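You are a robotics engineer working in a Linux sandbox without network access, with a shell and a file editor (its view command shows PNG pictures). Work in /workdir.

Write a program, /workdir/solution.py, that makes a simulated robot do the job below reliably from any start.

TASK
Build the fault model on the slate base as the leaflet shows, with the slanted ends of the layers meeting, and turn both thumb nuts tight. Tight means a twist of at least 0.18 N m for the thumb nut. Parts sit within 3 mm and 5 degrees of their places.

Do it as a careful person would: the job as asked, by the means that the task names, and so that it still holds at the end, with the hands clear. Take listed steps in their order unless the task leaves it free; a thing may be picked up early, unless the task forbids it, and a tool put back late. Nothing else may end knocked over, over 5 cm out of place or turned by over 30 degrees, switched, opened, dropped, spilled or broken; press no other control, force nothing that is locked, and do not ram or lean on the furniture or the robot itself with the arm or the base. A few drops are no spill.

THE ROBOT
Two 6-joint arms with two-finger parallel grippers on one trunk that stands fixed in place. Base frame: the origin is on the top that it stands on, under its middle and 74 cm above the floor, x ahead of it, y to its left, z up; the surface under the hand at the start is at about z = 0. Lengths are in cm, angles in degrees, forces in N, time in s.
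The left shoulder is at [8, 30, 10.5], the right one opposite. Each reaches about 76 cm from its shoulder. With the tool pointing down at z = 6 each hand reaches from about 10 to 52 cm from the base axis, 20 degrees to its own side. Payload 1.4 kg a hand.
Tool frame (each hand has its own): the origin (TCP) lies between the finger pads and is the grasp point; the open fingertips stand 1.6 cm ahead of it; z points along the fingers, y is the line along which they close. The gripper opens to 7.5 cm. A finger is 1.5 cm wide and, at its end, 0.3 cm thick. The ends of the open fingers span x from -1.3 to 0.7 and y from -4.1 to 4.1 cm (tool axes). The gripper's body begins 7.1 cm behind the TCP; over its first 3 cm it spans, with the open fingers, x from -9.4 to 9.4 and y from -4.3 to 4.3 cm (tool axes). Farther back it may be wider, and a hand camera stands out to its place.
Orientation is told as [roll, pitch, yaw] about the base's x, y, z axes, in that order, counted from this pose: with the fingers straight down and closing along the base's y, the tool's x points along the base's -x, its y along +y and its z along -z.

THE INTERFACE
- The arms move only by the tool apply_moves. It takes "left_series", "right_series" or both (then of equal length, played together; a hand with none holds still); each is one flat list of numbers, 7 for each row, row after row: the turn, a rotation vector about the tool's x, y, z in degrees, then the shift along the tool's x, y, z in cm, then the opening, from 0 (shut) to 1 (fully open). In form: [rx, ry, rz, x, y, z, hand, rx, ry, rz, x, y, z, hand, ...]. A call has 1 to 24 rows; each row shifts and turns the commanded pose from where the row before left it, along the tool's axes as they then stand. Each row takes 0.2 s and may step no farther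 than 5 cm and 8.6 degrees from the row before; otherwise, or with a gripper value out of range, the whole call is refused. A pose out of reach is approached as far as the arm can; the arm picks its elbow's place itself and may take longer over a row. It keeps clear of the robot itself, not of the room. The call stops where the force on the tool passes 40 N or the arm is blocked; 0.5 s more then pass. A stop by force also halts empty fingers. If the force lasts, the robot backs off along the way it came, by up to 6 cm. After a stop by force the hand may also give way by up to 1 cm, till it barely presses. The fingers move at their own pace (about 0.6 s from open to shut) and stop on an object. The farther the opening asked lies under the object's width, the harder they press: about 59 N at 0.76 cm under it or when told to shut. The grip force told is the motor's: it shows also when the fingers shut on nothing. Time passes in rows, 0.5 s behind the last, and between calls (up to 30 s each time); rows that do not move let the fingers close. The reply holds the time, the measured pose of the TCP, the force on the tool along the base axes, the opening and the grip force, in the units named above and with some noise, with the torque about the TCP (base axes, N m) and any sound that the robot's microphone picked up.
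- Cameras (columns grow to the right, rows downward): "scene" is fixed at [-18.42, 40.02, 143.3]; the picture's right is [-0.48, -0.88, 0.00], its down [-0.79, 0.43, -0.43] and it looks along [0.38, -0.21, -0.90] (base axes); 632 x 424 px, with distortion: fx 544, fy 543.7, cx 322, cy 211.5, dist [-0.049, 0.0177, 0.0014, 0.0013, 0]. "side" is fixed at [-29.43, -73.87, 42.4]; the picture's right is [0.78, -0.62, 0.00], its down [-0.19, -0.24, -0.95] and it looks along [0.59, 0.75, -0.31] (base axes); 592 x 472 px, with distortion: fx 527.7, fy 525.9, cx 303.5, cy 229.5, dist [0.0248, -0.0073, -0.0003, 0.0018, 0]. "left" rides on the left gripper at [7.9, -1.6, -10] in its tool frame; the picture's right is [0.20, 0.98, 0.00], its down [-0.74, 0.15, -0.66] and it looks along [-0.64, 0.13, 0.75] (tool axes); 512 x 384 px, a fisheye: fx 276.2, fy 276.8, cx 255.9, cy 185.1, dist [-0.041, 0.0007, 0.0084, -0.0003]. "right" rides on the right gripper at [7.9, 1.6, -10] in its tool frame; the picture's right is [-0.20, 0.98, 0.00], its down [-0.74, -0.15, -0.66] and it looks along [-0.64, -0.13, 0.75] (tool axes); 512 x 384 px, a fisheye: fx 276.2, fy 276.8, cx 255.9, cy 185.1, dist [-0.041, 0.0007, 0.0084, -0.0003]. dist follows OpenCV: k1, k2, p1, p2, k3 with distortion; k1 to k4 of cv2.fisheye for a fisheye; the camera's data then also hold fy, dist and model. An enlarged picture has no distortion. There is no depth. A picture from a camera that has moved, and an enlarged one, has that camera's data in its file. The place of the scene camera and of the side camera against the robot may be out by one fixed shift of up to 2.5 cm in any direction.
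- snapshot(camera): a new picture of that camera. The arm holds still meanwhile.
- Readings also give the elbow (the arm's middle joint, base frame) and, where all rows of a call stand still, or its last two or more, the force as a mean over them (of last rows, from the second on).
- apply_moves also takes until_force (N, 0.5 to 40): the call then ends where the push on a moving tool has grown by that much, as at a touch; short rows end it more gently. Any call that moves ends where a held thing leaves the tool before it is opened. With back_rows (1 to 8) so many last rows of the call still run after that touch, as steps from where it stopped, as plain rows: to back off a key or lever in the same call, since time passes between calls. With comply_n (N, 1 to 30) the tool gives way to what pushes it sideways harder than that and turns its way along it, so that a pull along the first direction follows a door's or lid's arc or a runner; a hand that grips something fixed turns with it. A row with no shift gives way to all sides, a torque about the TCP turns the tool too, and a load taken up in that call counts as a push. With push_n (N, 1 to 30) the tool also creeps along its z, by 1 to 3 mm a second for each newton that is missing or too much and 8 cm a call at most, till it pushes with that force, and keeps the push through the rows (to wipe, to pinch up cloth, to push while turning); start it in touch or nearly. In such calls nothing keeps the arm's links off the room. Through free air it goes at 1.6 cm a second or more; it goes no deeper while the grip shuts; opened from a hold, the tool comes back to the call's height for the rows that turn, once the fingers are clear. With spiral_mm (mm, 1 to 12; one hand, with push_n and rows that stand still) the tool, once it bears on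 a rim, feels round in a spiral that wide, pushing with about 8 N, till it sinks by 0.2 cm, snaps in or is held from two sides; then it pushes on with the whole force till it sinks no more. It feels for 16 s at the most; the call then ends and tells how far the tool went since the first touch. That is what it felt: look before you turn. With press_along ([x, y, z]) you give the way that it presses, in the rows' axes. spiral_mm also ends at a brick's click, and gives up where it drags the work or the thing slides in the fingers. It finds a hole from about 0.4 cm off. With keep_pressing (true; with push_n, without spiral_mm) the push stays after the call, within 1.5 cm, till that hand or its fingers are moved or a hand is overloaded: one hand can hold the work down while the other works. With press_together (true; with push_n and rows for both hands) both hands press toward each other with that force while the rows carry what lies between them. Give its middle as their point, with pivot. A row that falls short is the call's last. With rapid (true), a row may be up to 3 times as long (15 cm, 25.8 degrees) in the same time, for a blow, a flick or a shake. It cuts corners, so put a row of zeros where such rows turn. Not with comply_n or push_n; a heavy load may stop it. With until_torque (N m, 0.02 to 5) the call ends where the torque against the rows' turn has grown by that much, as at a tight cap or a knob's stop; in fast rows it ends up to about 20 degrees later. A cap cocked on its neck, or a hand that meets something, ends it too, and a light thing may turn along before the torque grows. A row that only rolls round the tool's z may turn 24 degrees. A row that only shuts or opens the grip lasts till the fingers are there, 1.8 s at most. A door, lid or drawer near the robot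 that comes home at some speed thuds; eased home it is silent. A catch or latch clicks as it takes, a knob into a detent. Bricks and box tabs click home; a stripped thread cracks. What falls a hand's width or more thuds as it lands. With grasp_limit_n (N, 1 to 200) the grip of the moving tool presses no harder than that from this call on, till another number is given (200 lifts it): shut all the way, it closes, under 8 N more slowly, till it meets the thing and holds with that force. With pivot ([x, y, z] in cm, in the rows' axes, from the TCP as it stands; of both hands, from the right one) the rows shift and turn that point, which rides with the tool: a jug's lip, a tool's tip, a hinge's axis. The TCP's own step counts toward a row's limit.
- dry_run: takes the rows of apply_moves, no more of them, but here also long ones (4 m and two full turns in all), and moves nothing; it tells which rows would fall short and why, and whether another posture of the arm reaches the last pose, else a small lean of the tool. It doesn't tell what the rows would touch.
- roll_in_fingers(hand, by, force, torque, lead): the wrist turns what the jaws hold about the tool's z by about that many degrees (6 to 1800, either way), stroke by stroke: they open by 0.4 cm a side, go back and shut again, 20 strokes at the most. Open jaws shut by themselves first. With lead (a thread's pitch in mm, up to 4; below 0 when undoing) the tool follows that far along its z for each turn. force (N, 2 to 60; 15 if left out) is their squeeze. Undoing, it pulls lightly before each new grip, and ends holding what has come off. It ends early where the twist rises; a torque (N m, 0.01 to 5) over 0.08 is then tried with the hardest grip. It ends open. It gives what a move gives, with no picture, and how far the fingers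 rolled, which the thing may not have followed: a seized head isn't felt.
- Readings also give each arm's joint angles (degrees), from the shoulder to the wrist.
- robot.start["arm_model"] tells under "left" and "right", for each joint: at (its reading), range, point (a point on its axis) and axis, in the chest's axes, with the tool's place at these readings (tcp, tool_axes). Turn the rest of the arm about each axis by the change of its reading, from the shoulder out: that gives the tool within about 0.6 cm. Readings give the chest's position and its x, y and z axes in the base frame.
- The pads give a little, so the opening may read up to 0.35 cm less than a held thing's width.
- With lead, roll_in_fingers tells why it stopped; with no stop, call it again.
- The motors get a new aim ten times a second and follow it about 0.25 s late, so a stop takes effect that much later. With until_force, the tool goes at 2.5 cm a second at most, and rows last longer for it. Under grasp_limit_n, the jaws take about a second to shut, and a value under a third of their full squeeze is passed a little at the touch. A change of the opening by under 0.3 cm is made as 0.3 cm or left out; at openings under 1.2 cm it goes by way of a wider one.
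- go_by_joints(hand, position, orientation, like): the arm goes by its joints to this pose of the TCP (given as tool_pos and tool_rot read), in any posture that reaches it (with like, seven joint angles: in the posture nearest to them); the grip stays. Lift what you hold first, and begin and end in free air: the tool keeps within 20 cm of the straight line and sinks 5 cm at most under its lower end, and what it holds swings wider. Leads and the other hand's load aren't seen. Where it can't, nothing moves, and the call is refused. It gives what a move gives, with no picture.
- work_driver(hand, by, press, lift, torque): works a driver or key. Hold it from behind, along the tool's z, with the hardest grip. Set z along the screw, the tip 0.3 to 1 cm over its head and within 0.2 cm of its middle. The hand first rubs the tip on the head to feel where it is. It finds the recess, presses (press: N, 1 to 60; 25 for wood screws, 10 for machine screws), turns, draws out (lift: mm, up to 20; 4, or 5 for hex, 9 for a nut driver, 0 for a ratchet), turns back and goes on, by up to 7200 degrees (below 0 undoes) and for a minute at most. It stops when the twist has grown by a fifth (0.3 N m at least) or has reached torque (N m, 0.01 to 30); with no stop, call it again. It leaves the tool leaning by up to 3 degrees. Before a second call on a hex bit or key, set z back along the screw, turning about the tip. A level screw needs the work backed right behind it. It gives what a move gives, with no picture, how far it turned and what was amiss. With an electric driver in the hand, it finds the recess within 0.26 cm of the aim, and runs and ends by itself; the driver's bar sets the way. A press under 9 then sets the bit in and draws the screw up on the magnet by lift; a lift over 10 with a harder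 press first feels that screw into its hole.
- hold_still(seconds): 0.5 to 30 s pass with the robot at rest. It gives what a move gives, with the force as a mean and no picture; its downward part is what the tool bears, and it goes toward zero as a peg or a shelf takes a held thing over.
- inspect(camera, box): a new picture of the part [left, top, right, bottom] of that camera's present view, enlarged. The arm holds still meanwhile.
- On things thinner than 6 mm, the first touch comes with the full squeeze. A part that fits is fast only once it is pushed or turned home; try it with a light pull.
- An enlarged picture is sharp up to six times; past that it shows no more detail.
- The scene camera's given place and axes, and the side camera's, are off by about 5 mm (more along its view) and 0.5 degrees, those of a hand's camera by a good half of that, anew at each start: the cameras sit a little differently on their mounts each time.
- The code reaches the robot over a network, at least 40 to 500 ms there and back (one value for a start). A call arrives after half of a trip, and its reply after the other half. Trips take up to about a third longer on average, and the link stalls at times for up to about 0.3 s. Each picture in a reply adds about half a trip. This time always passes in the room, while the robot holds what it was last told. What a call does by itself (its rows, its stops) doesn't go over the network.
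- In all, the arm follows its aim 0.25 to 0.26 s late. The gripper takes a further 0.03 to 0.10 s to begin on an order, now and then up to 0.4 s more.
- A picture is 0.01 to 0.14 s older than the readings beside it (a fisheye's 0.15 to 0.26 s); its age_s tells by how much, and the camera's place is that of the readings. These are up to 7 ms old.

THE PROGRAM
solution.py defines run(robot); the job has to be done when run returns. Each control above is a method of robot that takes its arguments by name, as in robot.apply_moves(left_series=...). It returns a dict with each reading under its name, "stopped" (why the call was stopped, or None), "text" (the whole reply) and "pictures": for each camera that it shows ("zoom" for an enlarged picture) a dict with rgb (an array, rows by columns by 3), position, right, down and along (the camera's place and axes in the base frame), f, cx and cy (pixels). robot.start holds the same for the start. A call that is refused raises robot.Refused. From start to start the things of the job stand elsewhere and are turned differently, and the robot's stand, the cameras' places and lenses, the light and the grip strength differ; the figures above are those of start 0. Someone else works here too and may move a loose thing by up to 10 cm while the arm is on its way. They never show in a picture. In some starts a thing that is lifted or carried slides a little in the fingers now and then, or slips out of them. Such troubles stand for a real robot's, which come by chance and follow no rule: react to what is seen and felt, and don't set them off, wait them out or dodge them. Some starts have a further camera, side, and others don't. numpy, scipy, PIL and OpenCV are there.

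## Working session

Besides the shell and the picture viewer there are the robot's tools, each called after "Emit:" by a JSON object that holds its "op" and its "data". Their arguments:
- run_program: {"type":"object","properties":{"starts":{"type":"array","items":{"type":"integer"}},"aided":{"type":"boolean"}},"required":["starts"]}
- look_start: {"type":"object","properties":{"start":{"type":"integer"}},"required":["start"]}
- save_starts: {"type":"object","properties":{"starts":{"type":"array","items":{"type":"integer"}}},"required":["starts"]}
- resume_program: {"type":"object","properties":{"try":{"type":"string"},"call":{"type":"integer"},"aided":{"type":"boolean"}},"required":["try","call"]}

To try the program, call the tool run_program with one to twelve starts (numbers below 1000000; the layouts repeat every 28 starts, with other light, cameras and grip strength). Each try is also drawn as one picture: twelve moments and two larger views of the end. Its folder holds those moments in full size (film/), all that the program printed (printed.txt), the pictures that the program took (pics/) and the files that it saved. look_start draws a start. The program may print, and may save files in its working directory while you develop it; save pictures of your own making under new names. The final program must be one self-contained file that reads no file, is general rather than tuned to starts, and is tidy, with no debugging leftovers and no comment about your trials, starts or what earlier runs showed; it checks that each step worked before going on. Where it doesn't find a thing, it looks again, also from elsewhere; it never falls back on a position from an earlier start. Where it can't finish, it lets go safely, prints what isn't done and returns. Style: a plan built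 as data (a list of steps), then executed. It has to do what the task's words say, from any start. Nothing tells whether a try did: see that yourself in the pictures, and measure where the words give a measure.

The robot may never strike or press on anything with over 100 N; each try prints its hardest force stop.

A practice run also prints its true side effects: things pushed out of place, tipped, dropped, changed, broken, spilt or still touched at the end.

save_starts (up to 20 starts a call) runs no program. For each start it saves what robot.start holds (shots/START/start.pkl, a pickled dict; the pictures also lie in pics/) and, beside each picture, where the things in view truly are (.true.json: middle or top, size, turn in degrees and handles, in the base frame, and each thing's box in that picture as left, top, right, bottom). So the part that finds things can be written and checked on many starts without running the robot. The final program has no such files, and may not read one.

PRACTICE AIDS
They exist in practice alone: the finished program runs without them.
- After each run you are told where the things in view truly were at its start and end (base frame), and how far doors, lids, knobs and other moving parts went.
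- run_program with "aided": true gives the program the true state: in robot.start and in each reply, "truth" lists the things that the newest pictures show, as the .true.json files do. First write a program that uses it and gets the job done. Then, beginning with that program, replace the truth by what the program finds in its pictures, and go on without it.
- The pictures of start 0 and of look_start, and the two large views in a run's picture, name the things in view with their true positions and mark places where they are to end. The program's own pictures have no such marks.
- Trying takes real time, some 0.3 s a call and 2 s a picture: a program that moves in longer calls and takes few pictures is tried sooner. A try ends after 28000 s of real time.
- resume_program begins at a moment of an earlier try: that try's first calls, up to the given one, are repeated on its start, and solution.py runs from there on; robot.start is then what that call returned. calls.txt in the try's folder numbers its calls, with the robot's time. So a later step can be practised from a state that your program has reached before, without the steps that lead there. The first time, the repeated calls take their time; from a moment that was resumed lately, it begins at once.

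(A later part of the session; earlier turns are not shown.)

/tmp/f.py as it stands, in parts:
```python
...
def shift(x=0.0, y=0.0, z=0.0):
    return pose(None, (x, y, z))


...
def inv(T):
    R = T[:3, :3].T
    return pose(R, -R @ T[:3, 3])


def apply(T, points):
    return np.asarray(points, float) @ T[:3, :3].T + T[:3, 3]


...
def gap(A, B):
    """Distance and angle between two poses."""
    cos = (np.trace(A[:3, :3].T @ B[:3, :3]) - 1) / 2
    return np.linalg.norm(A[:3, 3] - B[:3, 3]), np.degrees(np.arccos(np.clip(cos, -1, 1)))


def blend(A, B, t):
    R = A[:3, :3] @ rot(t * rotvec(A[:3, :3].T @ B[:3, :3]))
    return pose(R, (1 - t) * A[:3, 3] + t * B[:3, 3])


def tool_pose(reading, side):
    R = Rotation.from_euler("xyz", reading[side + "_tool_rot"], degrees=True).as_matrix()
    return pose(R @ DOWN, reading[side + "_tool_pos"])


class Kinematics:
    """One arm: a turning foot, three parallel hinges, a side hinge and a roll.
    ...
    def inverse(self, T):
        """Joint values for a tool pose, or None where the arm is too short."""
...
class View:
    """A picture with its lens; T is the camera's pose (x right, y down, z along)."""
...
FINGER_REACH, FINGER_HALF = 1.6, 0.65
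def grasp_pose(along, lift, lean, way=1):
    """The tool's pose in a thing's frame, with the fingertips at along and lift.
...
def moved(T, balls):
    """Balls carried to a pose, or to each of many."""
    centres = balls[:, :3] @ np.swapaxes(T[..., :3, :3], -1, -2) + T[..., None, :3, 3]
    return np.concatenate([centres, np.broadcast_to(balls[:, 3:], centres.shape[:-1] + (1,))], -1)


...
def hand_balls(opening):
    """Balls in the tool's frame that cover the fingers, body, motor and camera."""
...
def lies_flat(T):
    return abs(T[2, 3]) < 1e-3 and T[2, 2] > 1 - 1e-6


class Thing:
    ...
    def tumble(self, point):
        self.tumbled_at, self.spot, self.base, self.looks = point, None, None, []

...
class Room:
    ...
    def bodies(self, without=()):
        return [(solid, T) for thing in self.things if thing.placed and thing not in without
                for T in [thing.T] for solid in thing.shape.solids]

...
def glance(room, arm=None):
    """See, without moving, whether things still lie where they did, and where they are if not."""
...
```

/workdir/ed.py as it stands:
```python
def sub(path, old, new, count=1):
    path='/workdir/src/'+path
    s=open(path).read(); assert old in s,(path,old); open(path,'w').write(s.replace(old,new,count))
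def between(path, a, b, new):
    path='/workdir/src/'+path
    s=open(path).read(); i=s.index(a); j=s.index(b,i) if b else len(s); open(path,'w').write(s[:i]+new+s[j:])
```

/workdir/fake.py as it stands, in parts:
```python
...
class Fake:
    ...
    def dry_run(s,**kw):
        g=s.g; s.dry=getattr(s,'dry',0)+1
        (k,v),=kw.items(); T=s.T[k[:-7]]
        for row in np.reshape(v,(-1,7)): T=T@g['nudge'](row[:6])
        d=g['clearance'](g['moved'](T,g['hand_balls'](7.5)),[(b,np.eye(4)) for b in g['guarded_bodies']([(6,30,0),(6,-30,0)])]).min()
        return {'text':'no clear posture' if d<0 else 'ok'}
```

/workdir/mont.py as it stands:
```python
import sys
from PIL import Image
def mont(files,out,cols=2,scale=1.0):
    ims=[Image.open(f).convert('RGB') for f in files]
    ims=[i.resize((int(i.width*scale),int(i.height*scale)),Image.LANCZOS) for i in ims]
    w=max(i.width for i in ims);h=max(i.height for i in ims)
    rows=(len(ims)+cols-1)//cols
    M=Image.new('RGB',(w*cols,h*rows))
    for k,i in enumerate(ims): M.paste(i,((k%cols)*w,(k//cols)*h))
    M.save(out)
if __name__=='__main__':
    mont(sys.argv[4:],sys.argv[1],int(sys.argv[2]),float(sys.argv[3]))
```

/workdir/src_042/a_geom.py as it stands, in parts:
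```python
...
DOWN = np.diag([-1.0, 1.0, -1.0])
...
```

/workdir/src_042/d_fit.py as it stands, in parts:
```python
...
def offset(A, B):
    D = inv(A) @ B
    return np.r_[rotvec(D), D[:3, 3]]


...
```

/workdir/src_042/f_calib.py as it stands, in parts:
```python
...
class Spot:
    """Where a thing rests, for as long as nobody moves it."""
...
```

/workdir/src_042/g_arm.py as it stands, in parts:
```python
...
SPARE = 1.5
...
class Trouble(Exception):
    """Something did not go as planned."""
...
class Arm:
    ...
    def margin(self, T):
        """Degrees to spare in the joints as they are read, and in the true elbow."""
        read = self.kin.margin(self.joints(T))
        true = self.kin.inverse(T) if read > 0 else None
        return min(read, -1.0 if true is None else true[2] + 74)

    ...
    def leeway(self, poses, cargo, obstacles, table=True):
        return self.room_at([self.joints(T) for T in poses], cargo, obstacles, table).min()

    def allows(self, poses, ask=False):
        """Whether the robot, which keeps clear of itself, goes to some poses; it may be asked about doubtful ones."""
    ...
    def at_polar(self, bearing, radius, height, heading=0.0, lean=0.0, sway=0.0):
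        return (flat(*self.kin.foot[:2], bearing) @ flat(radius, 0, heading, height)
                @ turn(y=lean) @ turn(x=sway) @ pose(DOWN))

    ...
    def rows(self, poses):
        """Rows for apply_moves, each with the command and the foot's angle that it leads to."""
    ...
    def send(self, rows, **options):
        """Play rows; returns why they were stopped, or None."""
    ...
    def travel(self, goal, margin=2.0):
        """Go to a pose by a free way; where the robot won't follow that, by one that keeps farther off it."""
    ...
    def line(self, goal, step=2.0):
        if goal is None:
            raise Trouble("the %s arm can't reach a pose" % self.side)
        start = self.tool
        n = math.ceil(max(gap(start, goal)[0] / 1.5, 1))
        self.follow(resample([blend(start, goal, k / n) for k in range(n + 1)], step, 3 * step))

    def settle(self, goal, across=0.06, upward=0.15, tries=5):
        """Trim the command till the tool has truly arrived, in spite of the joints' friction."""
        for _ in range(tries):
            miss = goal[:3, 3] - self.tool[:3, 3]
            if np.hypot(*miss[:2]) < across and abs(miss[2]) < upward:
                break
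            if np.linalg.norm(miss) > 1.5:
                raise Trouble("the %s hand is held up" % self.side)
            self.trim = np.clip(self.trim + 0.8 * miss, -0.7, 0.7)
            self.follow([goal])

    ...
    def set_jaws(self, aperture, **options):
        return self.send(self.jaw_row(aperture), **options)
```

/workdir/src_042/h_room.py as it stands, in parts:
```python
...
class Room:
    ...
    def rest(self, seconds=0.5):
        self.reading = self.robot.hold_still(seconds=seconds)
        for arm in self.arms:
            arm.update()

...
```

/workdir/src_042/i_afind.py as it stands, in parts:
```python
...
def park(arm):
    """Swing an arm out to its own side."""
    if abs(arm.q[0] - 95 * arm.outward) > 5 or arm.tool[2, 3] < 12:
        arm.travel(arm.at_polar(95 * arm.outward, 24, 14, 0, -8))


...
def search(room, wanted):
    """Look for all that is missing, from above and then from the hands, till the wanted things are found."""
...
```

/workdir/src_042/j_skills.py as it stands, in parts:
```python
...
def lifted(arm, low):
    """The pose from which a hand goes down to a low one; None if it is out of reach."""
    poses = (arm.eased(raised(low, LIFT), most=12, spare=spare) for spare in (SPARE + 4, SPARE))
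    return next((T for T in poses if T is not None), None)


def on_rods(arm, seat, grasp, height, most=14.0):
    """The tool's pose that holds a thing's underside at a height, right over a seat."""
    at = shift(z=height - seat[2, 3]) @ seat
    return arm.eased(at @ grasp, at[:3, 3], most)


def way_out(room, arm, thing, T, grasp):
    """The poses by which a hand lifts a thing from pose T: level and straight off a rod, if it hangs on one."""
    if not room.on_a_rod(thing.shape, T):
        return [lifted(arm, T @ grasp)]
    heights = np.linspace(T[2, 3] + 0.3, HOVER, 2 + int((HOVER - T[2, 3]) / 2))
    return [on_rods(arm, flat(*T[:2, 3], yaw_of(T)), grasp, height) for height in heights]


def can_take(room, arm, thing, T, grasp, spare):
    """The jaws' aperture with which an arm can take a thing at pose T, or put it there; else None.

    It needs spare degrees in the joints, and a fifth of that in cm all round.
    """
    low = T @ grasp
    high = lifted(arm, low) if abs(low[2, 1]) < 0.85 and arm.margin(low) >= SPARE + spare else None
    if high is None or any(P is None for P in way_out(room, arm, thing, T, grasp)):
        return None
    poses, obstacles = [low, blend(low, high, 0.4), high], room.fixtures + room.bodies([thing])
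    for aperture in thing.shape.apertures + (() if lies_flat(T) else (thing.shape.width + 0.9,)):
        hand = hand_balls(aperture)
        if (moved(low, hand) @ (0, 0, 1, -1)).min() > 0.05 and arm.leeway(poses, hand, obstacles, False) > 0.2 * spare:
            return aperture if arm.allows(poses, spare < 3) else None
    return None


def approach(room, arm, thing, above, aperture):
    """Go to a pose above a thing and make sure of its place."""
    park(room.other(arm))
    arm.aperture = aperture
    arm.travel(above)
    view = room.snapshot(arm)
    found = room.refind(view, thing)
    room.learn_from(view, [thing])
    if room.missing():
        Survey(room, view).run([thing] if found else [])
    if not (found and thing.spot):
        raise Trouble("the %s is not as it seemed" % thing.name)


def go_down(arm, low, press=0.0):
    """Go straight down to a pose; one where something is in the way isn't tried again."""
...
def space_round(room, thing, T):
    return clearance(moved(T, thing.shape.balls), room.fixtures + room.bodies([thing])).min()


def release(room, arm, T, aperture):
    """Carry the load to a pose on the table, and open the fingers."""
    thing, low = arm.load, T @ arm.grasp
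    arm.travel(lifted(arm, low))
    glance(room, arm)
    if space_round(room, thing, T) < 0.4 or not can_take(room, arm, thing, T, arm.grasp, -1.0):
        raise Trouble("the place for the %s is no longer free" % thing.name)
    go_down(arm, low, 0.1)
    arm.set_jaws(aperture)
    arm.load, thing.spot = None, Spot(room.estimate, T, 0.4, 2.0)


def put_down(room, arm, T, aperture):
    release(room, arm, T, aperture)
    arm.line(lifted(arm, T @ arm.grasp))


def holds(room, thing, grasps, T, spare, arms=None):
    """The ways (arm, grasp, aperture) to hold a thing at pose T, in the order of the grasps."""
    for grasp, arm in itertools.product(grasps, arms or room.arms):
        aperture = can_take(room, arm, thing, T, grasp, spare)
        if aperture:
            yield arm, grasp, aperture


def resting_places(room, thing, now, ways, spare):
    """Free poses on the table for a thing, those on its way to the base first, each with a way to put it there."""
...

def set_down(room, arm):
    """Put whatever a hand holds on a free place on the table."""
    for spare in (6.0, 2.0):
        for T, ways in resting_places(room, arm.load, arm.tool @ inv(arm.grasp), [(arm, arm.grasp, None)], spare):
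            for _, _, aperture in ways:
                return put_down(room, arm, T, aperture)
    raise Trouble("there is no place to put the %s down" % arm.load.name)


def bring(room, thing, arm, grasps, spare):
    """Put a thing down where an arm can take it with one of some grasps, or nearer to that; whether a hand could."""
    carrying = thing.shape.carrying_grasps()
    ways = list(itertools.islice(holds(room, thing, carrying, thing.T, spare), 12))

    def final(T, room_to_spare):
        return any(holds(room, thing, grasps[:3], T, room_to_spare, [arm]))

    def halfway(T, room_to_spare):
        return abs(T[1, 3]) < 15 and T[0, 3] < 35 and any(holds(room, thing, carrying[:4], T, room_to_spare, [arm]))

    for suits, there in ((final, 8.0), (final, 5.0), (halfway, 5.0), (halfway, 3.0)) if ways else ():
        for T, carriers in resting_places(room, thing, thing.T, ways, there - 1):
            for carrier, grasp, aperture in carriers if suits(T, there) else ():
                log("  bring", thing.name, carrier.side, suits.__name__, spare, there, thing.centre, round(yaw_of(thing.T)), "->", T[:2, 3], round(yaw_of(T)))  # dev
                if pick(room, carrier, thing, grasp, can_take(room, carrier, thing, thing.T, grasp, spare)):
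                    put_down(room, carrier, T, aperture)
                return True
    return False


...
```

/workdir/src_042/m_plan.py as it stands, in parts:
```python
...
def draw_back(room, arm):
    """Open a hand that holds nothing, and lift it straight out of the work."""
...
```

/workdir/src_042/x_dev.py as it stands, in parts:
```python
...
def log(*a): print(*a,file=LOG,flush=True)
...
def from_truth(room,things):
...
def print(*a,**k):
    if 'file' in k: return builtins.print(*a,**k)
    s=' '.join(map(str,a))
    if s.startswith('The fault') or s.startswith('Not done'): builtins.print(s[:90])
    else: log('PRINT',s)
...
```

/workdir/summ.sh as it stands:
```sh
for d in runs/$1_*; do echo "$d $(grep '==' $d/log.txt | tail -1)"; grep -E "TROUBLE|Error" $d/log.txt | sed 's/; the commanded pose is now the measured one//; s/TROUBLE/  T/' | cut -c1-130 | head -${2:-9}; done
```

View /workdir/runs/042_start197/film.png

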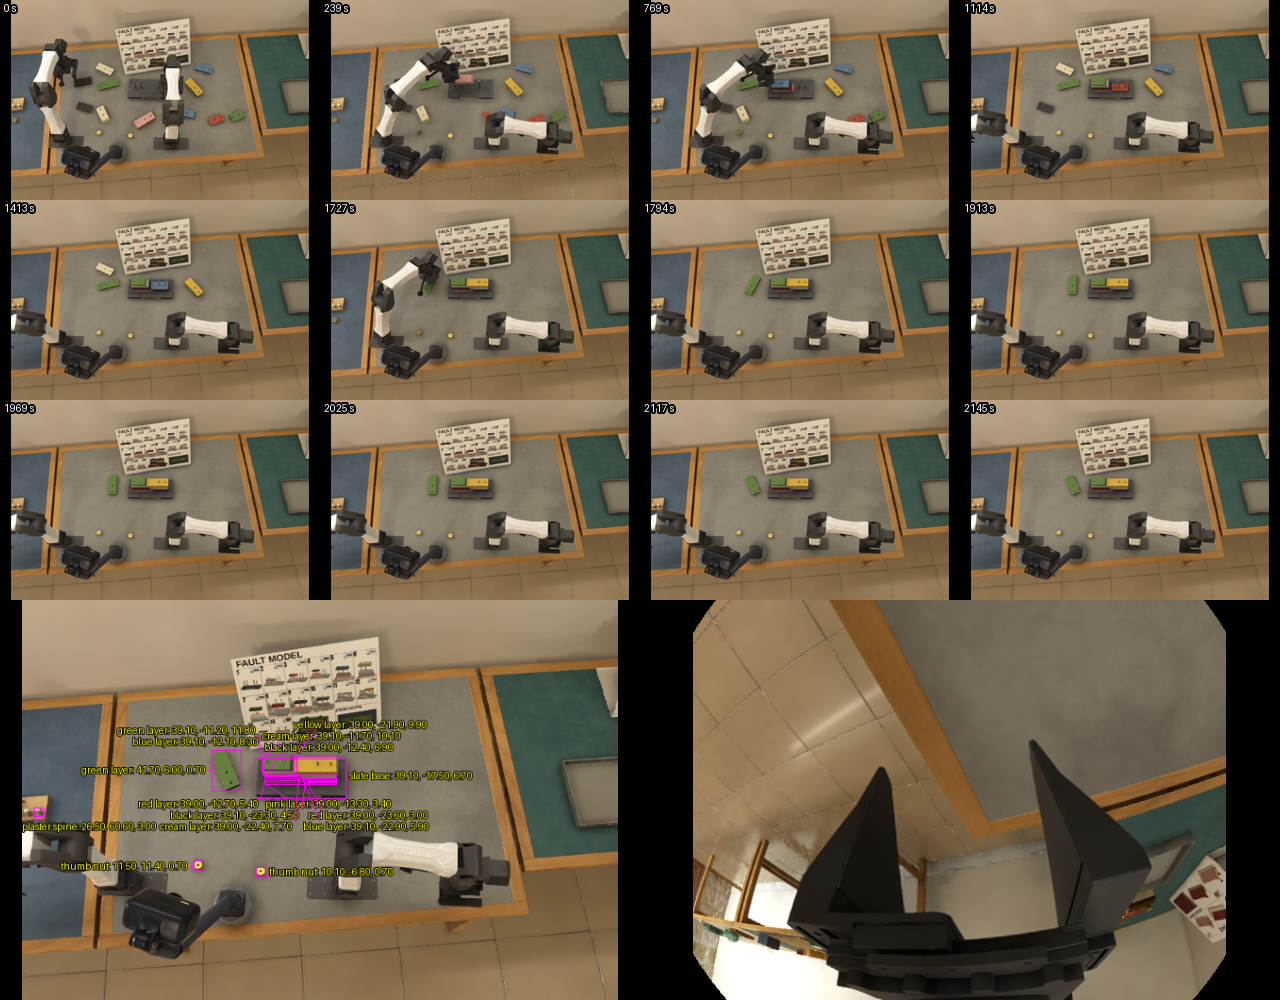

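```bash
cd /workdir && sed -n 120,172p src/f_calib.py; python3 - <<'E'
from ed import *
sub('j_skills.py','''def on_rods(arm, seat''','''def off_table(T, aperture):
    """A tool's pose, raised if the hand would touch the table."""
    return shift(z=max(0.0, 0.05 - (moved(T, hand_balls(aperture)) @ (0, 0, 1, -1)).min())) @ T


def on_rods(arm, seat''')
between('j_skills.py',"    low = T @ grasp\n    high = lifted(arm, low) if abs","def approach(",'''    low = off_table(T @ grasp, thing.shape.apertures[0]) if thing is arm.load else T @ grasp
    high = lifted(arm, low) if abs(low[2, 1]) < 0.85 and arm.margin(low) >= SPARE + spare else None
    if high is None or gap(low, T @ grasp)[0] > 1 or any(P is None for P in way_out(room, arm, thing, T, grasp)):
        return None
    poses, obstacles = [low, blend(low, high, 0.4), high], room.fixtures + room.bodies([thing])
    for aperture in thing.shape.apertures + (() if lies_flat(T) else (thing.shape.width + 0.9,)):
        if (gap(off_table(low, aperture), low)[0] < 0.01
                and arm.leeway(poses, hand_balls(aperture), obstacles, False) > 0.2 * spare):
            return aperture if arm.allows(poses, spare < 3) else None
    return None


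''')
between('j_skills.py',"def release(","def holds(",'''def release(room, arm, T, aperture):
    """Carry the load to a pose on the table, and open the fingers; gives the tool's pose there."""
    thing, low = arm.load, off_table(T @ arm.grasp, aperture)
    log("   release raised by", round(gap(low, T @ arm.grasp)[0], 2))  # dev
    arm.travel(lifted(arm, low))
    glance(room, arm)
    if space_round(room, thing, T) < 0.4 or not can_take(room, arm, thing, T, arm.grasp, -1.0):
        raise Trouble("the place for the %s is no longer free" % thing.name)
    go_down(arm, low, 0.1)
    arm.set_jaws(aperture)
    arm.load, thing.spot = None, Spot(room.estimate, T, 0.4, 2.0)
    return low


def put_down(room, arm, T, aperture):
    arm.line(lifted(arm, release(room, arm, T, aperture)))


''')
between('j_skills.py',"def set_down(","def bring(",'''def set_down(room, arm):
    """Put whatever a hand holds on a free place on the table: flat if it can, else as it hangs in the fingers."""
    thing = arm.load
    overhang = apply(inv(arm.grasp), thing.shape.solid.corners)[:, 2].max() - FINGER_REACH
    as_it_hangs = grasp_pose(thing.shape.middle[0], max(overhang, 0.3), 0)
    for grasp, spare in ((arm.grasp, 6.0), (arm.grasp, 2.0), (as_it_hangs, 2.0)):
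        for T, ways in resting_places(room, thing, arm.tool @ inv(grasp), [(arm, grasp, None)], spare):
            for _, arm.grasp, aperture in ways:
                put_down(room, arm, T, aperture)
                if grasp is as_it_hangs:
                    thing.tumble(thing.centre)
                return
    raise Trouble("there is no place to put the %s down" % thing.name)


''')
sub('g_arm.py','''            if np.linalg.norm(miss) > 1.5:
''','''            if np.linalg.norm(miss) > 0.9: log("   miss", self.side, miss, goal[:3, 3], self.q, self.kin.inverse(self.command), self.room.reading[self.side + "_force"])  # dev
            if np.linalg.norm(miss) > 1.5:
''')
E
python3 final.py /tmp/f.py; timeout 500 python3 plan_test.py 1 3 2>&1 | tail -9; ./build.sh x_dev.py; python3 -c "import solution"
```

```text
    DEVIATION = np.r_[(0.6, 0.7, 1.0, 3.0, 3.0, 3.0), (0.05, 0.03, 0.04, 0.2, 0.3, 0.6),
                      (0.5, 0.7, 0.3, 2.0, 2.0, 1.0), (0.25, 0.25, 0.25, 0.3, 0.3, 0.3)]

    def __init__(self, estimate, kin, q):
        """In the starting posture q the tool may be turned by degrees, but is shifted by millimetres only."""
        self.estimate, self.kin = estimate, kin
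        self.index = estimate.add(self.GUESS, self.DEVIATION)
        T, J = HandEye(self, q, 0.0, kin.forward(q)).model()
        estimate.tie(self.index[:18], (adjoint(shift(*-T[:3, 3])) @ J)[3:, :18], (T - kin.forward(q))[:3, 3], 0.4)

    def errors(self):
        return self.estimate.value[self.index].reshape(4, 6)

    def stand(self):
        return about(self.kin.foot, self.errors()[2])

    def mount(self):
        return about(CAMERA * (1, 0, 1), self.errors()[3])

    def axes(self, frames):
        frames = np.array(frames)
        return (np.einsum("nij,nj->ni", frames[:, :3, :3], self.kin.AXES),
                np.einsum("nij,nj->ni", frames[:, :3, :3], self.kin.points) + frames[:, :3, 3])

    def loads(self, q, play):
        """What makes each joint give: the way the foot last turned, and gravity's torques in N m."""
        frames = self.kin.frames(q)
        axes, points = self.axes(frames)
        gripper = apply(frames[5] @ self.kin.home, self.GRIPPER_CENTRE)
        centres = np.vstack([(points[1:4] + points[2:5]) / 2, points[4], gripper])
        levers = [self.MASSES[i:] @ (centres[i:] - points[i + 1]) for i in range(5)]
        return np.r_[play, (np.cross(levers, -0.0981 * UP) * axes[1:]).sum(1)]

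    def true_joints(self, q, loads):
        offsets, give = self.errors()[:2]
        return q + offsets + give * loads

    def tool(self, q, play):
        return self.stand() @ self.kin.forward(self.true_joints(q, self.loads(q, play)))

    def motor_joints(self, T, play=0.0):
        """Motor angles that put the tool at a true pose, or None."""
        q = self.kin.inverse(inv(self.stand()) @ T)
        if q is None:
            return None
        offsets, give = self.errors()[:2]
        return q - offsets - give * self.loads(q - offsets, play)


class HandEye:
    """The true pose of a picture from a hand's camera."""

    def __init__(self, arm_model, q, play, read):
undefined set() 
unused {None, '_'} 
long [] 2665
1 23 29.5 2126 []
3 21 36.1 2172 []
```

Emit:
{"op": "run_program", "data": {"starts": [197,199,205], "aided": true}}

```text
start 197: the program ran to its end; ended at 2022 s after 1098 calls; force stops 0; side effects: none; picture: runs/043_start197/film.png
truly, at the start (base frame, cm): slate base middle [39.1, -17.5, 6.7], turned -90.0 degrees; pink layer middle [19.0, -14.1, 1.2], turned 122.0 degrees; red layer middle [18.9, -28.4, 0.8], turned -164.0 degrees; black layer middle [43.7, 25.3, 0.7], turned 101.0 degrees; blue layer middle [24.0, -39.1, 0.8], turned -104.0 degrees; cream layer middle [22.5, 10.1, 1.0], turned -150.0 degrees; green layer middle [22.7, -68.9, 0.7], turned -65.0 degrees; red layer middle [20.4, -56.1, 0.8], turned -69.0 degrees; black layer middle [26.9, 21.8, 0.7], turned 74.0 degrees; blue layer middle [53.6, -50.2, 0.8], turned -108.0 degrees; cream layer middle [52.2, 11.8, 1.0], turned -116.0 degrees; yellow layer middle [40.3, -43.7, 1.2], turned -140.0 degrees; green layer middle [41.9, 8.7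, 0.7], turned 106.0 degrees; thumb nut middle [11.5, 11.4, 0.7], turned -3.0 degrees; thumb nut middle [10.1, -6.8, 0.7], turned 109.0 degrees; leaflet middle [62.3, -19.9, 13.3], turned -79.0 degrees
truly, at the end (base frame, cm): slate base middle [39.1, -17.4, 6.7], turned -90.0 degrees; pink layer middle [39.0, -13.3, 3.4], turned -90.0 degrees; red layer middle [39.0, -12.7, 5.4], turned -90.0 degrees; black layer middle [39.0, -12.3, 6.8], turned -90.0 degrees; blue layer middle [39.1, -12.1, 8.3], turned -90.0 degrees; cream layer middle [39.1, -11.7, 10.1], turned -90.0 degrees; green layer middle [39.0, -11.2, 11.7], turned -90.0 degrees; red layer middle [39.1, -23.6, 3.0], turned -90.0 degrees; black layer middle [39.0, -23.3, 4.4], turned -89.0 degrees; blue layer middle [39.1, -22.8, 5.9], turned -90.0 degrees; cream layer middle [39.0, -22.5, 7.7], turned -89.0 degrees; yellow layer middle [39.1, -21.9, 9.9], turned -90.0 degrees; green layer middle [39.0, -21.6, 11.7], turned -90.0 degrees; thumb nut middle [39.1, -22.6, 13.1], turned -35.0 degrees; thumb nut middle [39.1, -12.2, 13.1], turned 3.0 degrees; plaster spine middle [26.5, 60.6, 3.0], turned -85.0 degrees
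The fault model is built and both thumb nuts are tight.

start 199: the program ran to its end; ended at 1350 s after 858 calls; force stops 0; side effects: none; picture: runs/043_start199/film.png
truly, at the start (base frame, cm): slate base middle [36.4, 7.2, 6.7], turned 91.0 degrees; pink layer middle [51.6, 40.2, 1.2], turned 170.0 degrees; red layer middle [24.9, -39.1, 0.8], turned 119.0 degrees; black layer middle [33.6, 36.7, 0.7], turned 164.0 degrees; blue layer middle [22.1, 1.5, 0.8], turned -24.0 degrees; cream layer middle [15.1, 52.5, 1.0], turned -61.0 degrees; green layer middle [43.5, -26.9, 0.7], turned -77.0 degrees; red layer middle [20.5, -11.6, 0.8], turned 107.0 degrees; black layer middle [36.4, 57.4, 0.7], turned -109.0 degrees; blue layer middle [42.8, -13.5, 0.8], turned 85.0 degrees; cream layer middle [47.3, 8.4, 1.0], turned 81.0 degrees; yellow layer middle [34.5, -17.3, 1.2], turned -82.0 degrees; green layer middle [7.9, 13.2, 0.7], turned -24.0 degrees; thumb nut middle [26.1, 24.8, 0.7], turned -134.0 degrees; thumb nut middle [21.9, -20.1, 0.7], turned -20.0 degrees; leaflet middle [61.9, 7.8, 13.3], turned -90.0 degrees
truly, at the end (base frame, cm): slate base middle [36.4, 7.2, 6.7], turned 91.0 degrees; pink layer middle [36.5, 3.2, 3.4], turned 91.0 degrees; red layer middle [36.4, 2.5, 5.4], turned 91.0 degrees; black layer middle [36.5, 2.2, 6.8], turned 90.0 degrees; blue layer middle [36.4, 1.8, 8.3], turned 90.0 degrees; cream layer middle [36.5, 1.5, 10.1], turned 92.0 degrees; green layer middle [36.5, 1.0, 11.7], turned 90.0 degrees; red layer middle [36.4, 13.4, 3.0], turned 91.0 degrees; black layer middle [36.3, 13.0, 4.4], turned 90.0 degrees; blue layer middle [36.4, 12.7, 5.9], turned 90.0 degrees; cream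 layer middle [36.3, 12.2, 7.7], turned 90.0 degrees; yellow layer middle [36.3, 11.6, 9.9], turned 90.0 degrees; green layer middle [36.3, 11.4, 11.7], turned 91.0 degrees; thumb nut middle [36.5, 2.0, 13.1], turned 168.0 degrees; thumb nut middle [36.3, 12.4, 13.1], turned 65.0 degrees
The fault model is built and both thumb nuts are tight.

start 205: the program ran to its end; ended at 1618 s after 1008 calls; force stops 0; side effects: none; picture: runs/043_start205/film.png
truly, at the start (base frame, cm): slate base middle [39.4, 17.9, 6.7], turned -100.0 degrees; pink layer middle [18.4, 28.7, 1.2], turned -46.0 degrees; red layer middle [19.6, -24.6, 0.8], turned -24.0 degrees; black layer middle [49.8, 65.9, 0.7], turned -26.0 degrees; blue layer middle [13.4, -7.4, 0.8], turned 92.0 degrees; cream layer middle [11.8, 53.6, 1.0], turned -87.0 degrees; green layer middle [29.3, -3.6, 0.7], turned 153.0 degrees; red layer middle [10.4, 13.5, 0.8], turned 138.0 degrees; black layer middle [50.4, 46.9, 0.7], turned 77.0 degrees; blue layer middle [40.5, -14.0, 0.8], turned -46.0 degrees; cream layer middle [26.3, 48.3, 1.0], turned -40.0 degrees; yellow layer middle [57.7, -14.1, 1.2], turned -141.0 degrees; green layer middle [42.0, 49.5, 0.7], turned -111.0 degrees; thumb nut middle [41.3, -1.5, 0.7], turned -23.0 degrees; thumb nut middle [28.3, 16.2, 0.7], turned 20.0 degrees; leaflet middle [61.4, 16.8, 13.3], turned -101.0 degrees
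truly, at the end (base frame, cm): slate base middle [39.4, 17.9, 6.7], turned -100.0 degrees; pink layer middle [40.2, 21.9, 3.4], turned -100.0 degrees; red layer middle [40.3, 22.5, 5.4], turned -100.0 degrees; black layer middle [40.3, 22.9, 6.8], turned -100.0 degrees; blue layer middle [40.4, 23.2, 8.3], turned -100.0 degrees; cream layer middle [40.4, 23.6, 10.1], turned -100.0 degrees; green layer middle [40.5, 24.0, 11.7], turned -100.0 degrees; red layer middle [38.3, 11.8, 3.0], turned -100.0 degrees; black layer middle [38.3, 12.1, 4.4], turned -100.0 degrees; blue layer middle [38.4, 12.5, 5.9], turned -100.0 degrees; cream layer middle [38.5, 12.9, 7.7], turned -99.0 degrees; yellow layer middle [38.6, 13.6, 9.9], turned -100.0 degrees; green layer middle [38.7, 13.8, 11.7], turned -100.0 degrees; thumb nut middle [38.5, 12.8, 13.1], turned 15.0 degrees; thumb nut middle [40.4, 23.0, 13.1], turned 8.0 degrees; post nut middle [12.7, -91.2, 5.9], turned -96.0 degrees
The fault model is built and both thumb nuts are tight.
```

```bash
cd /workdir; ./summ.sh 043 20; grep -h "raised by" runs/043*/log.txt | awk '{printf "%s ",$4}'; echo; for s in 197 199 205; do echo == $s; grep "   miss " runs/043_start$s/log.txt | cut -c1-220 | head -12; done
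```

```text
runs/043_start197 == take the hands clear 0 2012.1 real 3562
  T 158.9 the right arm was stopped: stopped in row 24 (right hand): the held thing left the tool
  T 281.4 the left red layer is not as it seemed
  T 296.0 the left red layer is not as it seemed
  T 312.0 the left red layer is not as it seemed
  T 368.6 the left red layer is not as it seemed
  T 781.8 the left arm was stopped: stopped in row 4 (left hand): the held thing left the tool
runs/043_start199 == take the hands clear 0 1342.0 real 2688
runs/043_start205 == take the hands clear 0 1611.5 real 3303
0.0 0.0 0.0 0.0 0.0 0.0 0.0 0.0 0.0 0.0 0.0 0.0 0.0 0.0 0.0 0.0 0.0 0.0 0.0 0.0 0.0 0.0 0.0 0.0 0.0 0.0 0.0 0.0 0.0 0.0 
== 197
== 199
== 205
   miss right [-0.08 -0.   -0.91] [37.62  9.98 16.11] [ 49.58  47.68 -63.62 -13.4   14.18  27.98] [ 49.33  46.6  -60.52 -15.31  14.83  28.05] [-3.9, -3.8, -2.8]
```

```bash
cd /workdir && python3 - <<'E'
import glob,re,collections,numpy as np
np.set_printoptions(precision=2,suppress=True,linewidth=200)
D=collections.defaultdict(list)
for f in sorted(glob.glob('runs/029_*/log.txt')+glob.glob('runs/024_*/log.txt')+glob.glob('runs/043_*/log.txt')):
    L=open(f).read().split('\n')
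    for i,l in enumerate(L):
        if 'in hand' in l:
            v=[float(x) for x in re.search(r'\[(.*)\]',l)[1].split()]
            D[L[i-1].split()[-4]].append(v+[float(L[i-1].split()[-2])])
for k,v in D.items():
    v=np.array(v); print(k,len(v),'mean',v.mean(0),'sd',v.std(0)[:6],'z',np.sort(v[:,5])[[0,1,2,-3,-2,-1]])
E
ls runs/042_start199/pics | grep png | sort -n | awk -F_ '$1>150 && $1<215' | tr '\n' ' '; ls runs/042_start205/pics | grep png | sort -n | awk -F_ '$1>420 && $1<475' | tr '\n' ' '
```

```text
pink 46 mean [ 0.03  0.01 -0.1  -0.02 -0.01  0.08  0.85] sd [0.32 0.18 0.59 0.09 0.04 0.08] z [-0.11 -0.08 -0.04  0.23  0.27  0.28]
red 93 mean [ 0.06 -0.02 -0.13 -0.02  0.    0.04  0.91] sd [0.36 0.43 0.45 0.11 0.04 0.16] z [-1.29 -0.13 -0.11  0.2   0.22  0.25]
black 90 mean [ 0.05  0.01  0.04 -0.01 -0.01  0.04  0.9 ] sd [0.3  0.31 0.31 0.1  0.04 0.1 ] z [-0.22 -0.2  -0.17  0.21  0.21  0.22]
blue 90 mean [ 0.05  0.08 -0.05 -0.01 -0.    0.07  0.87] sd [0.32 0.31 0.33 0.09 0.04 0.11] z [-0.33 -0.17 -0.16  0.34  0.34  0.44]
cream 78 mean [ 0.07  0.13 -0.08 -0.02 -0.01  0.1   0.85] sd [0.34 0.32 0.3  0.08 0.03 0.11] z [-0.13 -0.13 -0.11  0.35  0.38  0.41]
green 88 mean [ 0.02  0.04 -0.05 -0.01 -0.02  0.04  0.89] sd [0.31 0.6  0.34 0.09 0.04 0.12] z [-0.4  -0.39 -0.31  0.26  0.28  0.29]
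yellow 33 mean [ 0.01  0.1  -0.07  0.   -0.01  0.07  0.88] sd [0.38 0.33 0.22 0.08 0.03 0.14] z [-0.48 -0.06 -0.06  0.26  0.3   0.32]
thumb 63 mean [ 0.01  0.21 -0.    0.04 -0.01  0.02  0.9 ] sd [0.41 0.56 0.   0.08 0.11 0.12] z [-0.39 -0.26 -0.24  0.19  0.22  0.27]
156_right.png 157_scene.png 160_right.png 169_right.png 172_right.png 173_scene.png 182_right.png 190_right.png 195_right.png 214_right.png 424_left.png 425_scene.png 428_left.png 435_left.png 439_left.png 440_scene.png 450_right.png 457_right.png 462_right.png 
```

```bash
cd /workdir && ls runs/042_start197/pics | grep png | sort -n | awk -F_ '$1>780' | tr '\n' ' ' | sed 's/.png//g'; cat runs/042_start197/pics/1137_right.json; python3 mont.py /tmp/a.png 3 0.85 runs/042_start197/pics/{1137,1125,1113}_right.png $(ls runs/042_start197/pics/10[0-9][0-9]_right.png | tail -3); mkdir -p keep/042_197 && cp runs/042_start197/pics/*.json keep/042_197/
```

```text
783_right 787_right 788_scene 797_right 805_right 809_right 823_right 824_scene 827_right 835_scene 836_scene 840_right 847_scene 848_scene 851_left 861_left 864_left 865_scene 875_right 882_scene 883_scene 887_right 894_scene 895_scene 899_right 906_scene 907_scene 911_right 928_right 933_right 947_right 948_scene 951_right 960_right 964_right 980_right 981_scene 987_left 995_left 998_left 999_scene 1009_right 1016_scene 1017_scene 1021_right 1028_scene 1029_scene 1033_right 1040_scene 1041_scene 1045_right 1052_scene 1053_scene 1056_left 1064_left 1067_left 1068_scene 1077_right 1084_scene 1085_scene 1089_right 1096_scene 1097_scene 1101_right 1108_scene 1109_scene 1113_right 1120_scene 1121_scene 1125_right 1132_scene 1133_scene 1136_left 1144_left 1147_left 1148_scene 1158_right 1165_scene 1166_scene 1170_right 1177_scene 1178_scene 1182_right 1189_scene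 cat: runs/042_start197/pics/1137_right.json: No such file or directory
Traceback (most recent call last):
  File "/workdir/mont.py", line 12, in <module>
    mont(sys.argv[4:],sys.argv[1],int(sys.argv[2]),float(sys.argv[3]))
    ~~~~^^^^^^^^^^^^^^^^^^^^^^^^^^^^^^^^^^^^^^^^^^^^^^^^^^^^^^^^^^^^^^
  File "/workdir/mont.py", line 4, in mont
    ims=[Image.open(f).convert('RGB') for f in files]
         ~~~~~~~~~~^^^
FileNotFoundError: [Errno 2] No such file or directory: 'runs/042_start197/pics/1137_right.png'
```

View /tmp/a.png

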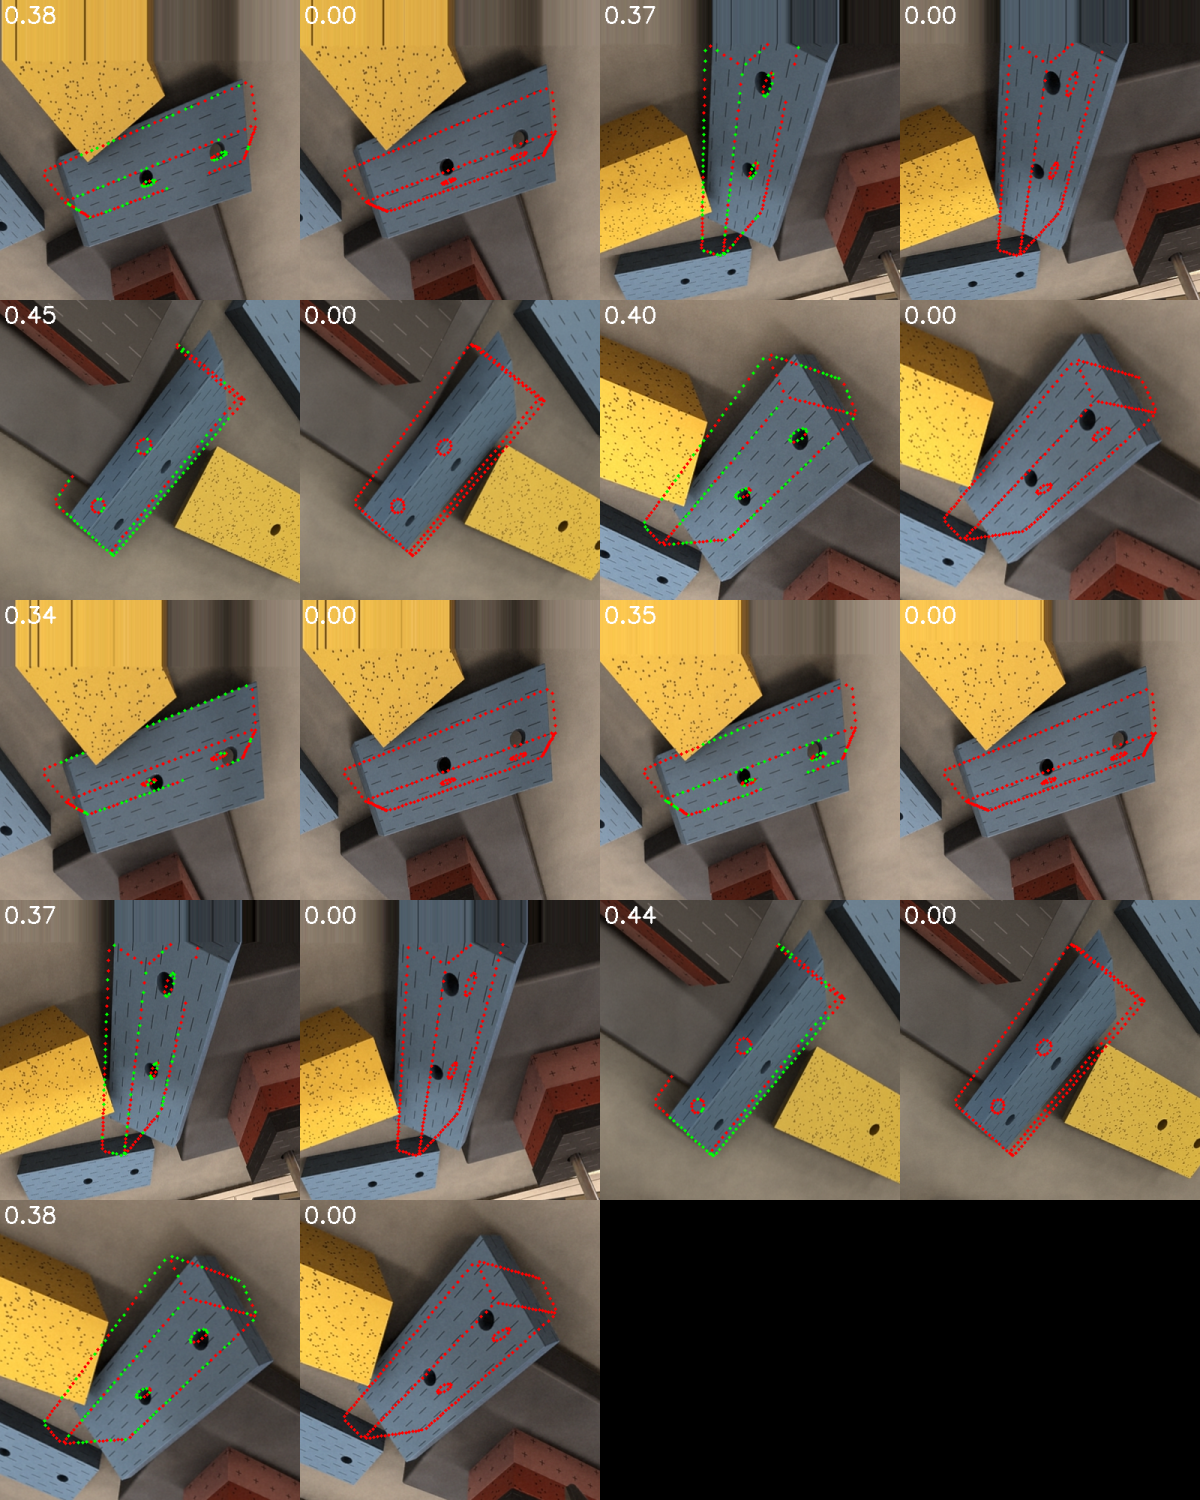

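```bash
cd /workdir && python3 mont.py /tmp/b.png 3 0.75 runs/042_start197/pics/{1182,1125,1009,875,911,827}_right.png; python3 - <<'E'
import json,pickle,numpy as np,glob
exec(open('/tmp/f.py').read())
np.set_printoptions(precision=1,suppress=True,linewidth=200)
st=pickle.load(open(glob.glob('shots/1/start.pkl')[0],'rb'))
kin=Kinematics(st['arm_model']['right'],np.array(st['chest position']))
print(kin.limits.T)
C0=View(st['pictures']['right']).T; M=inv(tool_pose(st,'right'))@C0
for n in (783,827,840,875,887,899,911,951,1009,1021,1033,1045,1077,1089,1101,1113,1125,1158,1170,1182):
    j=json.load(open('runs/042_start197/pics/%d_right.json'%n)); j['rgb']=np.zeros((4,4,3),np.uint8)
    T=View(j).T@inv(M); print(n,T[:3,3],kin.inverse(T))
E
```

```text
[[-148.  -88.  -88. -178.  -88. -118.]
 [ 173.  118.   85.   -2.   88.  118.]]
783 [ 47.4 -48.1   5.9] [-23.2  40.  -25.7 -21.6 -14.1 -61.7]
827 [49.9 10.9  7.8] [ 40.6  56.4 -52.5 -40.9  14.   22. ]
840 [49.8  9.8  8. ] [ 40.   56.1 -53.2 -38.   14.   22.5]
875 [31.   6.   7.5] [ 54.2  18.5   7.3 -57.    5.6  10.5]
887 [30.3  4.1  7.8] [ 53.3  14.3  12.  -57.6   6.2  11.4]
899 [31.3  6.3  8.1] [ 54.3  23.2  -2.  -47.6   5.   10.8]
911 [30.3  4.1  7.9] [ 52.9  10.4  18.7 -65.6   7.1  10.5]
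951 [ 39.1 -44.3   7.3] [-30.   13.1  12.1 -36.2  28.2  70.3]
1009 [38.7  7.7  7.8] [ 54.2  50.4 -46.5 -12.8 -29.5 -74.2]
1021 [38.7  7.4  7.6] [ 52.4  50.8 -47.7 -11.7 -24.3 -72.4]
1033 [37.6  8.   7.9] [ 57.1  47.2 -40.1 -16.  -34.4 -77. ]
1045 [38.8  7.6  7.7] [ 50.6  53.7 -53.7  -8.2 -19.1 -71.2]
1077 [38.6  6.8  7.8] [ 52.6  36.7 -21.9 -36.7 -22.8 -45.4]
1089 [38.6  6.8  7.7] [ 51.1  40.2 -28.4 -30.7 -18.5 -45.5]
1101 [36.8  6.8  7.7] [ 54.2  34.3 -17.8 -37.6 -22.8 -47.2]
1113 [36.5  6.7  8.1] [ 56.   30.6 -11.6 -43.2 -27.3 -47.5]
1125 [39.   6.8  7.9] [ 49.5  45.5 -38.8 -22.3 -14.4 -44.7]
1158 [38.6  6.1  7.7] [ 50.   29.9  -9.7 -50.2 -11.1 -19.3]
1170 [37.3  5.2  8. ] [ 50.5  26.3  -5.  -51.2 -11.2 -19.8]
1182 [39.   6.3  8.1] [ 49.   35.4 -20.7 -39.9  -8.9 -19.3]
```

```bash
cd /workdir && cat > src/x_exp14.py <<'E'
def run(robot):
    P=builtins.print
    room=Room(robot); L,R=room.arms
    def off(tag): P(tag,'L',offset(L.command,tool_pose(room.reading,'left')),'R',offset(R.command,tool_pose(room.reading,'right')),room.reading['time_s'])
    from_truth(room,robot.start['truth'])
    for arm in room.arms: draw_back(room,arm)
    for arm in room.arms: park(arm)
    room.rest(); off('parked')
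    P(repr(robot.dry_run(right_series=[0,0,0,0,0,0,1])['text']), list(robot.dry_run(right_series=[0,0,0,0,0,0,1])))
    far=R.at_polar(50,36,22,0,-25)
    R.travel(far); room.rest(); off('far'); park(R); room.rest(); off('parked')
    for k in range(3):
        s=L.send(L.rows([shift(z=1.5*(-1)**k)@L.tool]*1+[shift(x=2*(-1)**k)@L.tool]),until_force=0.5); P(s); off('stop'); room.rest(1.0); off('rest')
    R.travel(far); room.rest(); off('far'); park(R); room.rest(); off('parked')
    for arm in room.arms:
        T=arm.command
        try:
            room.reading=r=robot.go_by_joints(hand=arm.side,position=[float(v) for v in T[:3,3]],orientation=[float(v) for v in Rotation.from_matrix(T[:3,:3]@DOWN).as_euler('xyz',degrees=True)])
            P([l for l in r['text'].split('\n') if l and not l.startswith(('left','right','time_s','chest','truth'))],r['stopped'])
        except Exception as e: P('refused',e)
        off('sync'); room.rest(); off('rest')
    R.travel(far); room.rest(); off('far'); park(R); room.rest(); off('parked')
E
./build.sh x_dev.py x_exp14.py; python3 -c "import solution"
```

```text
(no output)
```

Emit:
{"op": "run_program", "data": {"starts": [197], "aided": true}}

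```text
start 197: the program ran to its end; ended at 66 s after 28 calls; force stops 0; side effects: none; picture: runs/044_start197/film.png
truly, at the start (base frame, cm): slate base middle [39.1, -17.5, 6.7], turned -90.0 degrees; pink layer middle [19.0, -14.1, 1.2], turned 122.0 degrees; red layer middle [18.9, -28.4, 0.8], turned -164.0 degrees; black layer middle [43.7, 25.3, 0.7], turned 101.0 degrees; blue layer middle [24.0, -39.1, 0.8], turned -104.0 degrees; cream layer middle [22.5, 10.1, 1.0], turned -150.0 degrees; green layer middle [22.7, -68.9, 0.7], turned -65.0 degrees; red layer middle [20.4, -56.1, 0.8], turned -69.0 degrees; black layer middle [26.9, 21.8, 0.7], turned 74.0 degrees; blue layer middle [53.6, -50.2, 0.8], turned -108.0 degrees; cream layer middle [52.2, 11.8, 1.0], turned -116.0 degrees; yellow layer middle [40.3, -43.7, 1.2], turned -140.0 degrees; green layer middle [41.9, 8.7, 0.7], turned 106.0 degrees; thumb nut middle [11.5, 11.4, 0.7], turned -3.0 degrees; thumb nut middle [10.1, -6.8, 0.7], turned 109.0 degrees; leaflet middle [62.3, -19.9, 13.3], turned -79.0 degrees
truly, at the end (base frame, cm): slate base middle [39.1, -17.5, 6.7], turned -90.0 degrees; pink layer middle [19.0, -14.1, 1.2], turned 122.0 degrees; red layer middle [18.9, -28.4, 0.8], turned -164.0 degrees; black layer middle [43.7, 25.3, 0.7], turned 101.0 degrees; blue layer middle [24.0, -39.1, 0.8], turned -104.0 degrees; cream layer middle [22.5, 10.1, 1.0], turned -150.0 degrees; green layer middle [22.7, -68.9, 0.7], turned -65.0 degrees; red layer middle [20.4, -56.1, 0.8], turned -69.0 degrees; black layer middle [26.9, 21.8, 0.7], turned 74.0 degrees; blue layer middle [53.6, -50.2, 0.8], turned -108.0 degrees; cream layer middle [52.2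, 11.8, 1.0], turned -116.0 degrees; yellow layer middle [40.3, -43.7, 1.2], turned -140.0 degrees; green layer middle [41.9, 8.7, 0.7], turned 106.0 degrees; thumb nut middle [11.5, 11.4, 0.7], turned -3.0 degrees; thumb nut middle [10.1, -6.8, 0.7], turned 109.0 degrees; plaster spine middle [26.5, 60.6, 3.0], turned -85.0 degrees
parked L [-0.09  0.16  0.12 -0.03 -0.06  0.06] R [-0.03  0.04 -0.21 -0.01 -0.02 -0.14] 10.5
'every row is in reach' ['stopped', 'text', 'every row is in reach', 'truth', 'pictures']
far L [-0.09  0.16  0.12 -0.03 -0.06  0.06] R [-0.   -0.13 -0.01 -0.19 -0.06 -0.03] 17.9
parked L [-0.09  0.16  0.12 -0.03 -0.06  0.06] R [-0.11  0.04 -0.12  0.07 -0.04  0.01] 24.6
stopped in row 1 (left hand): the force on the tool changed by as much as was asked; the commanded pose now lies on the row's line, as far along as the tool got
stop L [0. 0. 0. 0. 0. 0.] R [-0.11  0.04 -0.12  0.07 -0.02  0.01] 25.9
rest L [-0.01  0.   -0.1   0.01  0.03 -0.  ] R [-0.11  0.04 -0.12  0.07 -0.02  0.01] 27.8
stopped in row 1 (left hand): the force on the tool changed by as much as was asked; the commanded pose now lies on the row's line, as far along as the tool got
stop L [0. 0. 0. 0. 0. 0.] R [-0.11  0.04 -0.12  0.07 -0.02  0.01] 28.9
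rest L [0. 0. 0. 0. 0. 0.] R [-0.11  0.04 -0.12  0.07 -0.02  0.01] 30.9
stopped in row 1 (left hand): the force on the tool changed by as much as was asked; the commanded pose now lies on the row's line, as far along as the tool got
stop L [0. 0. 0. 0. 0. 0.] R [-0.11  0.04 -0.12  0.07 -0.02  0.01] 32.0
rest L [0. 0. 0. 0. 0. 0.] R [-0.11  0.04 -0.12  0.07 -0.02  0.01] 33.9
far L [0. 0. 0. 0. 0. 0.] R [-0.   -0.13 -0.01 -0.08  0.12  0.05] 40.6
parked L [ 0.    0.    0.    0.01  0.   -0.  ] R [-0.23  0.04 -0.21  0.03 -0.07  0.15] 47.2
[] None
sync L [ 0.    0.    0.    0.01  0.   -0.  ] R [-0.23  0.04 -0.21  0.03 -0.07  0.15] 48.2
rest L [ 0.    0.    0.    0.01  0.   -0.  ] R [-0.23  0.04 -0.21  0.03 -0.07  0.15] 49.6
[] None
sync L [ 0.    0.    0.    0.01  0.   -0.  ] R [-0.26  0.24 -0.41  0.09  0.01  0.12] 50.8
rest L [ 0.    0.    0.    0.01  0.   -0.  ] R [-0.26  0.24 -0.41  0.08 -0.    0.13] 52.1
far L [ 0.    0.    0.    0.01  0.   -0.  ] R [-0.12 -0.03  0.17 -0.2   0.12 -0.23] 58.8
parked L [ 0.    0.    0.    0.01  0.   -0.  ] R [-0.2   0.14 -0.02 -0.07 -0.09 -0.11] 65.5
```

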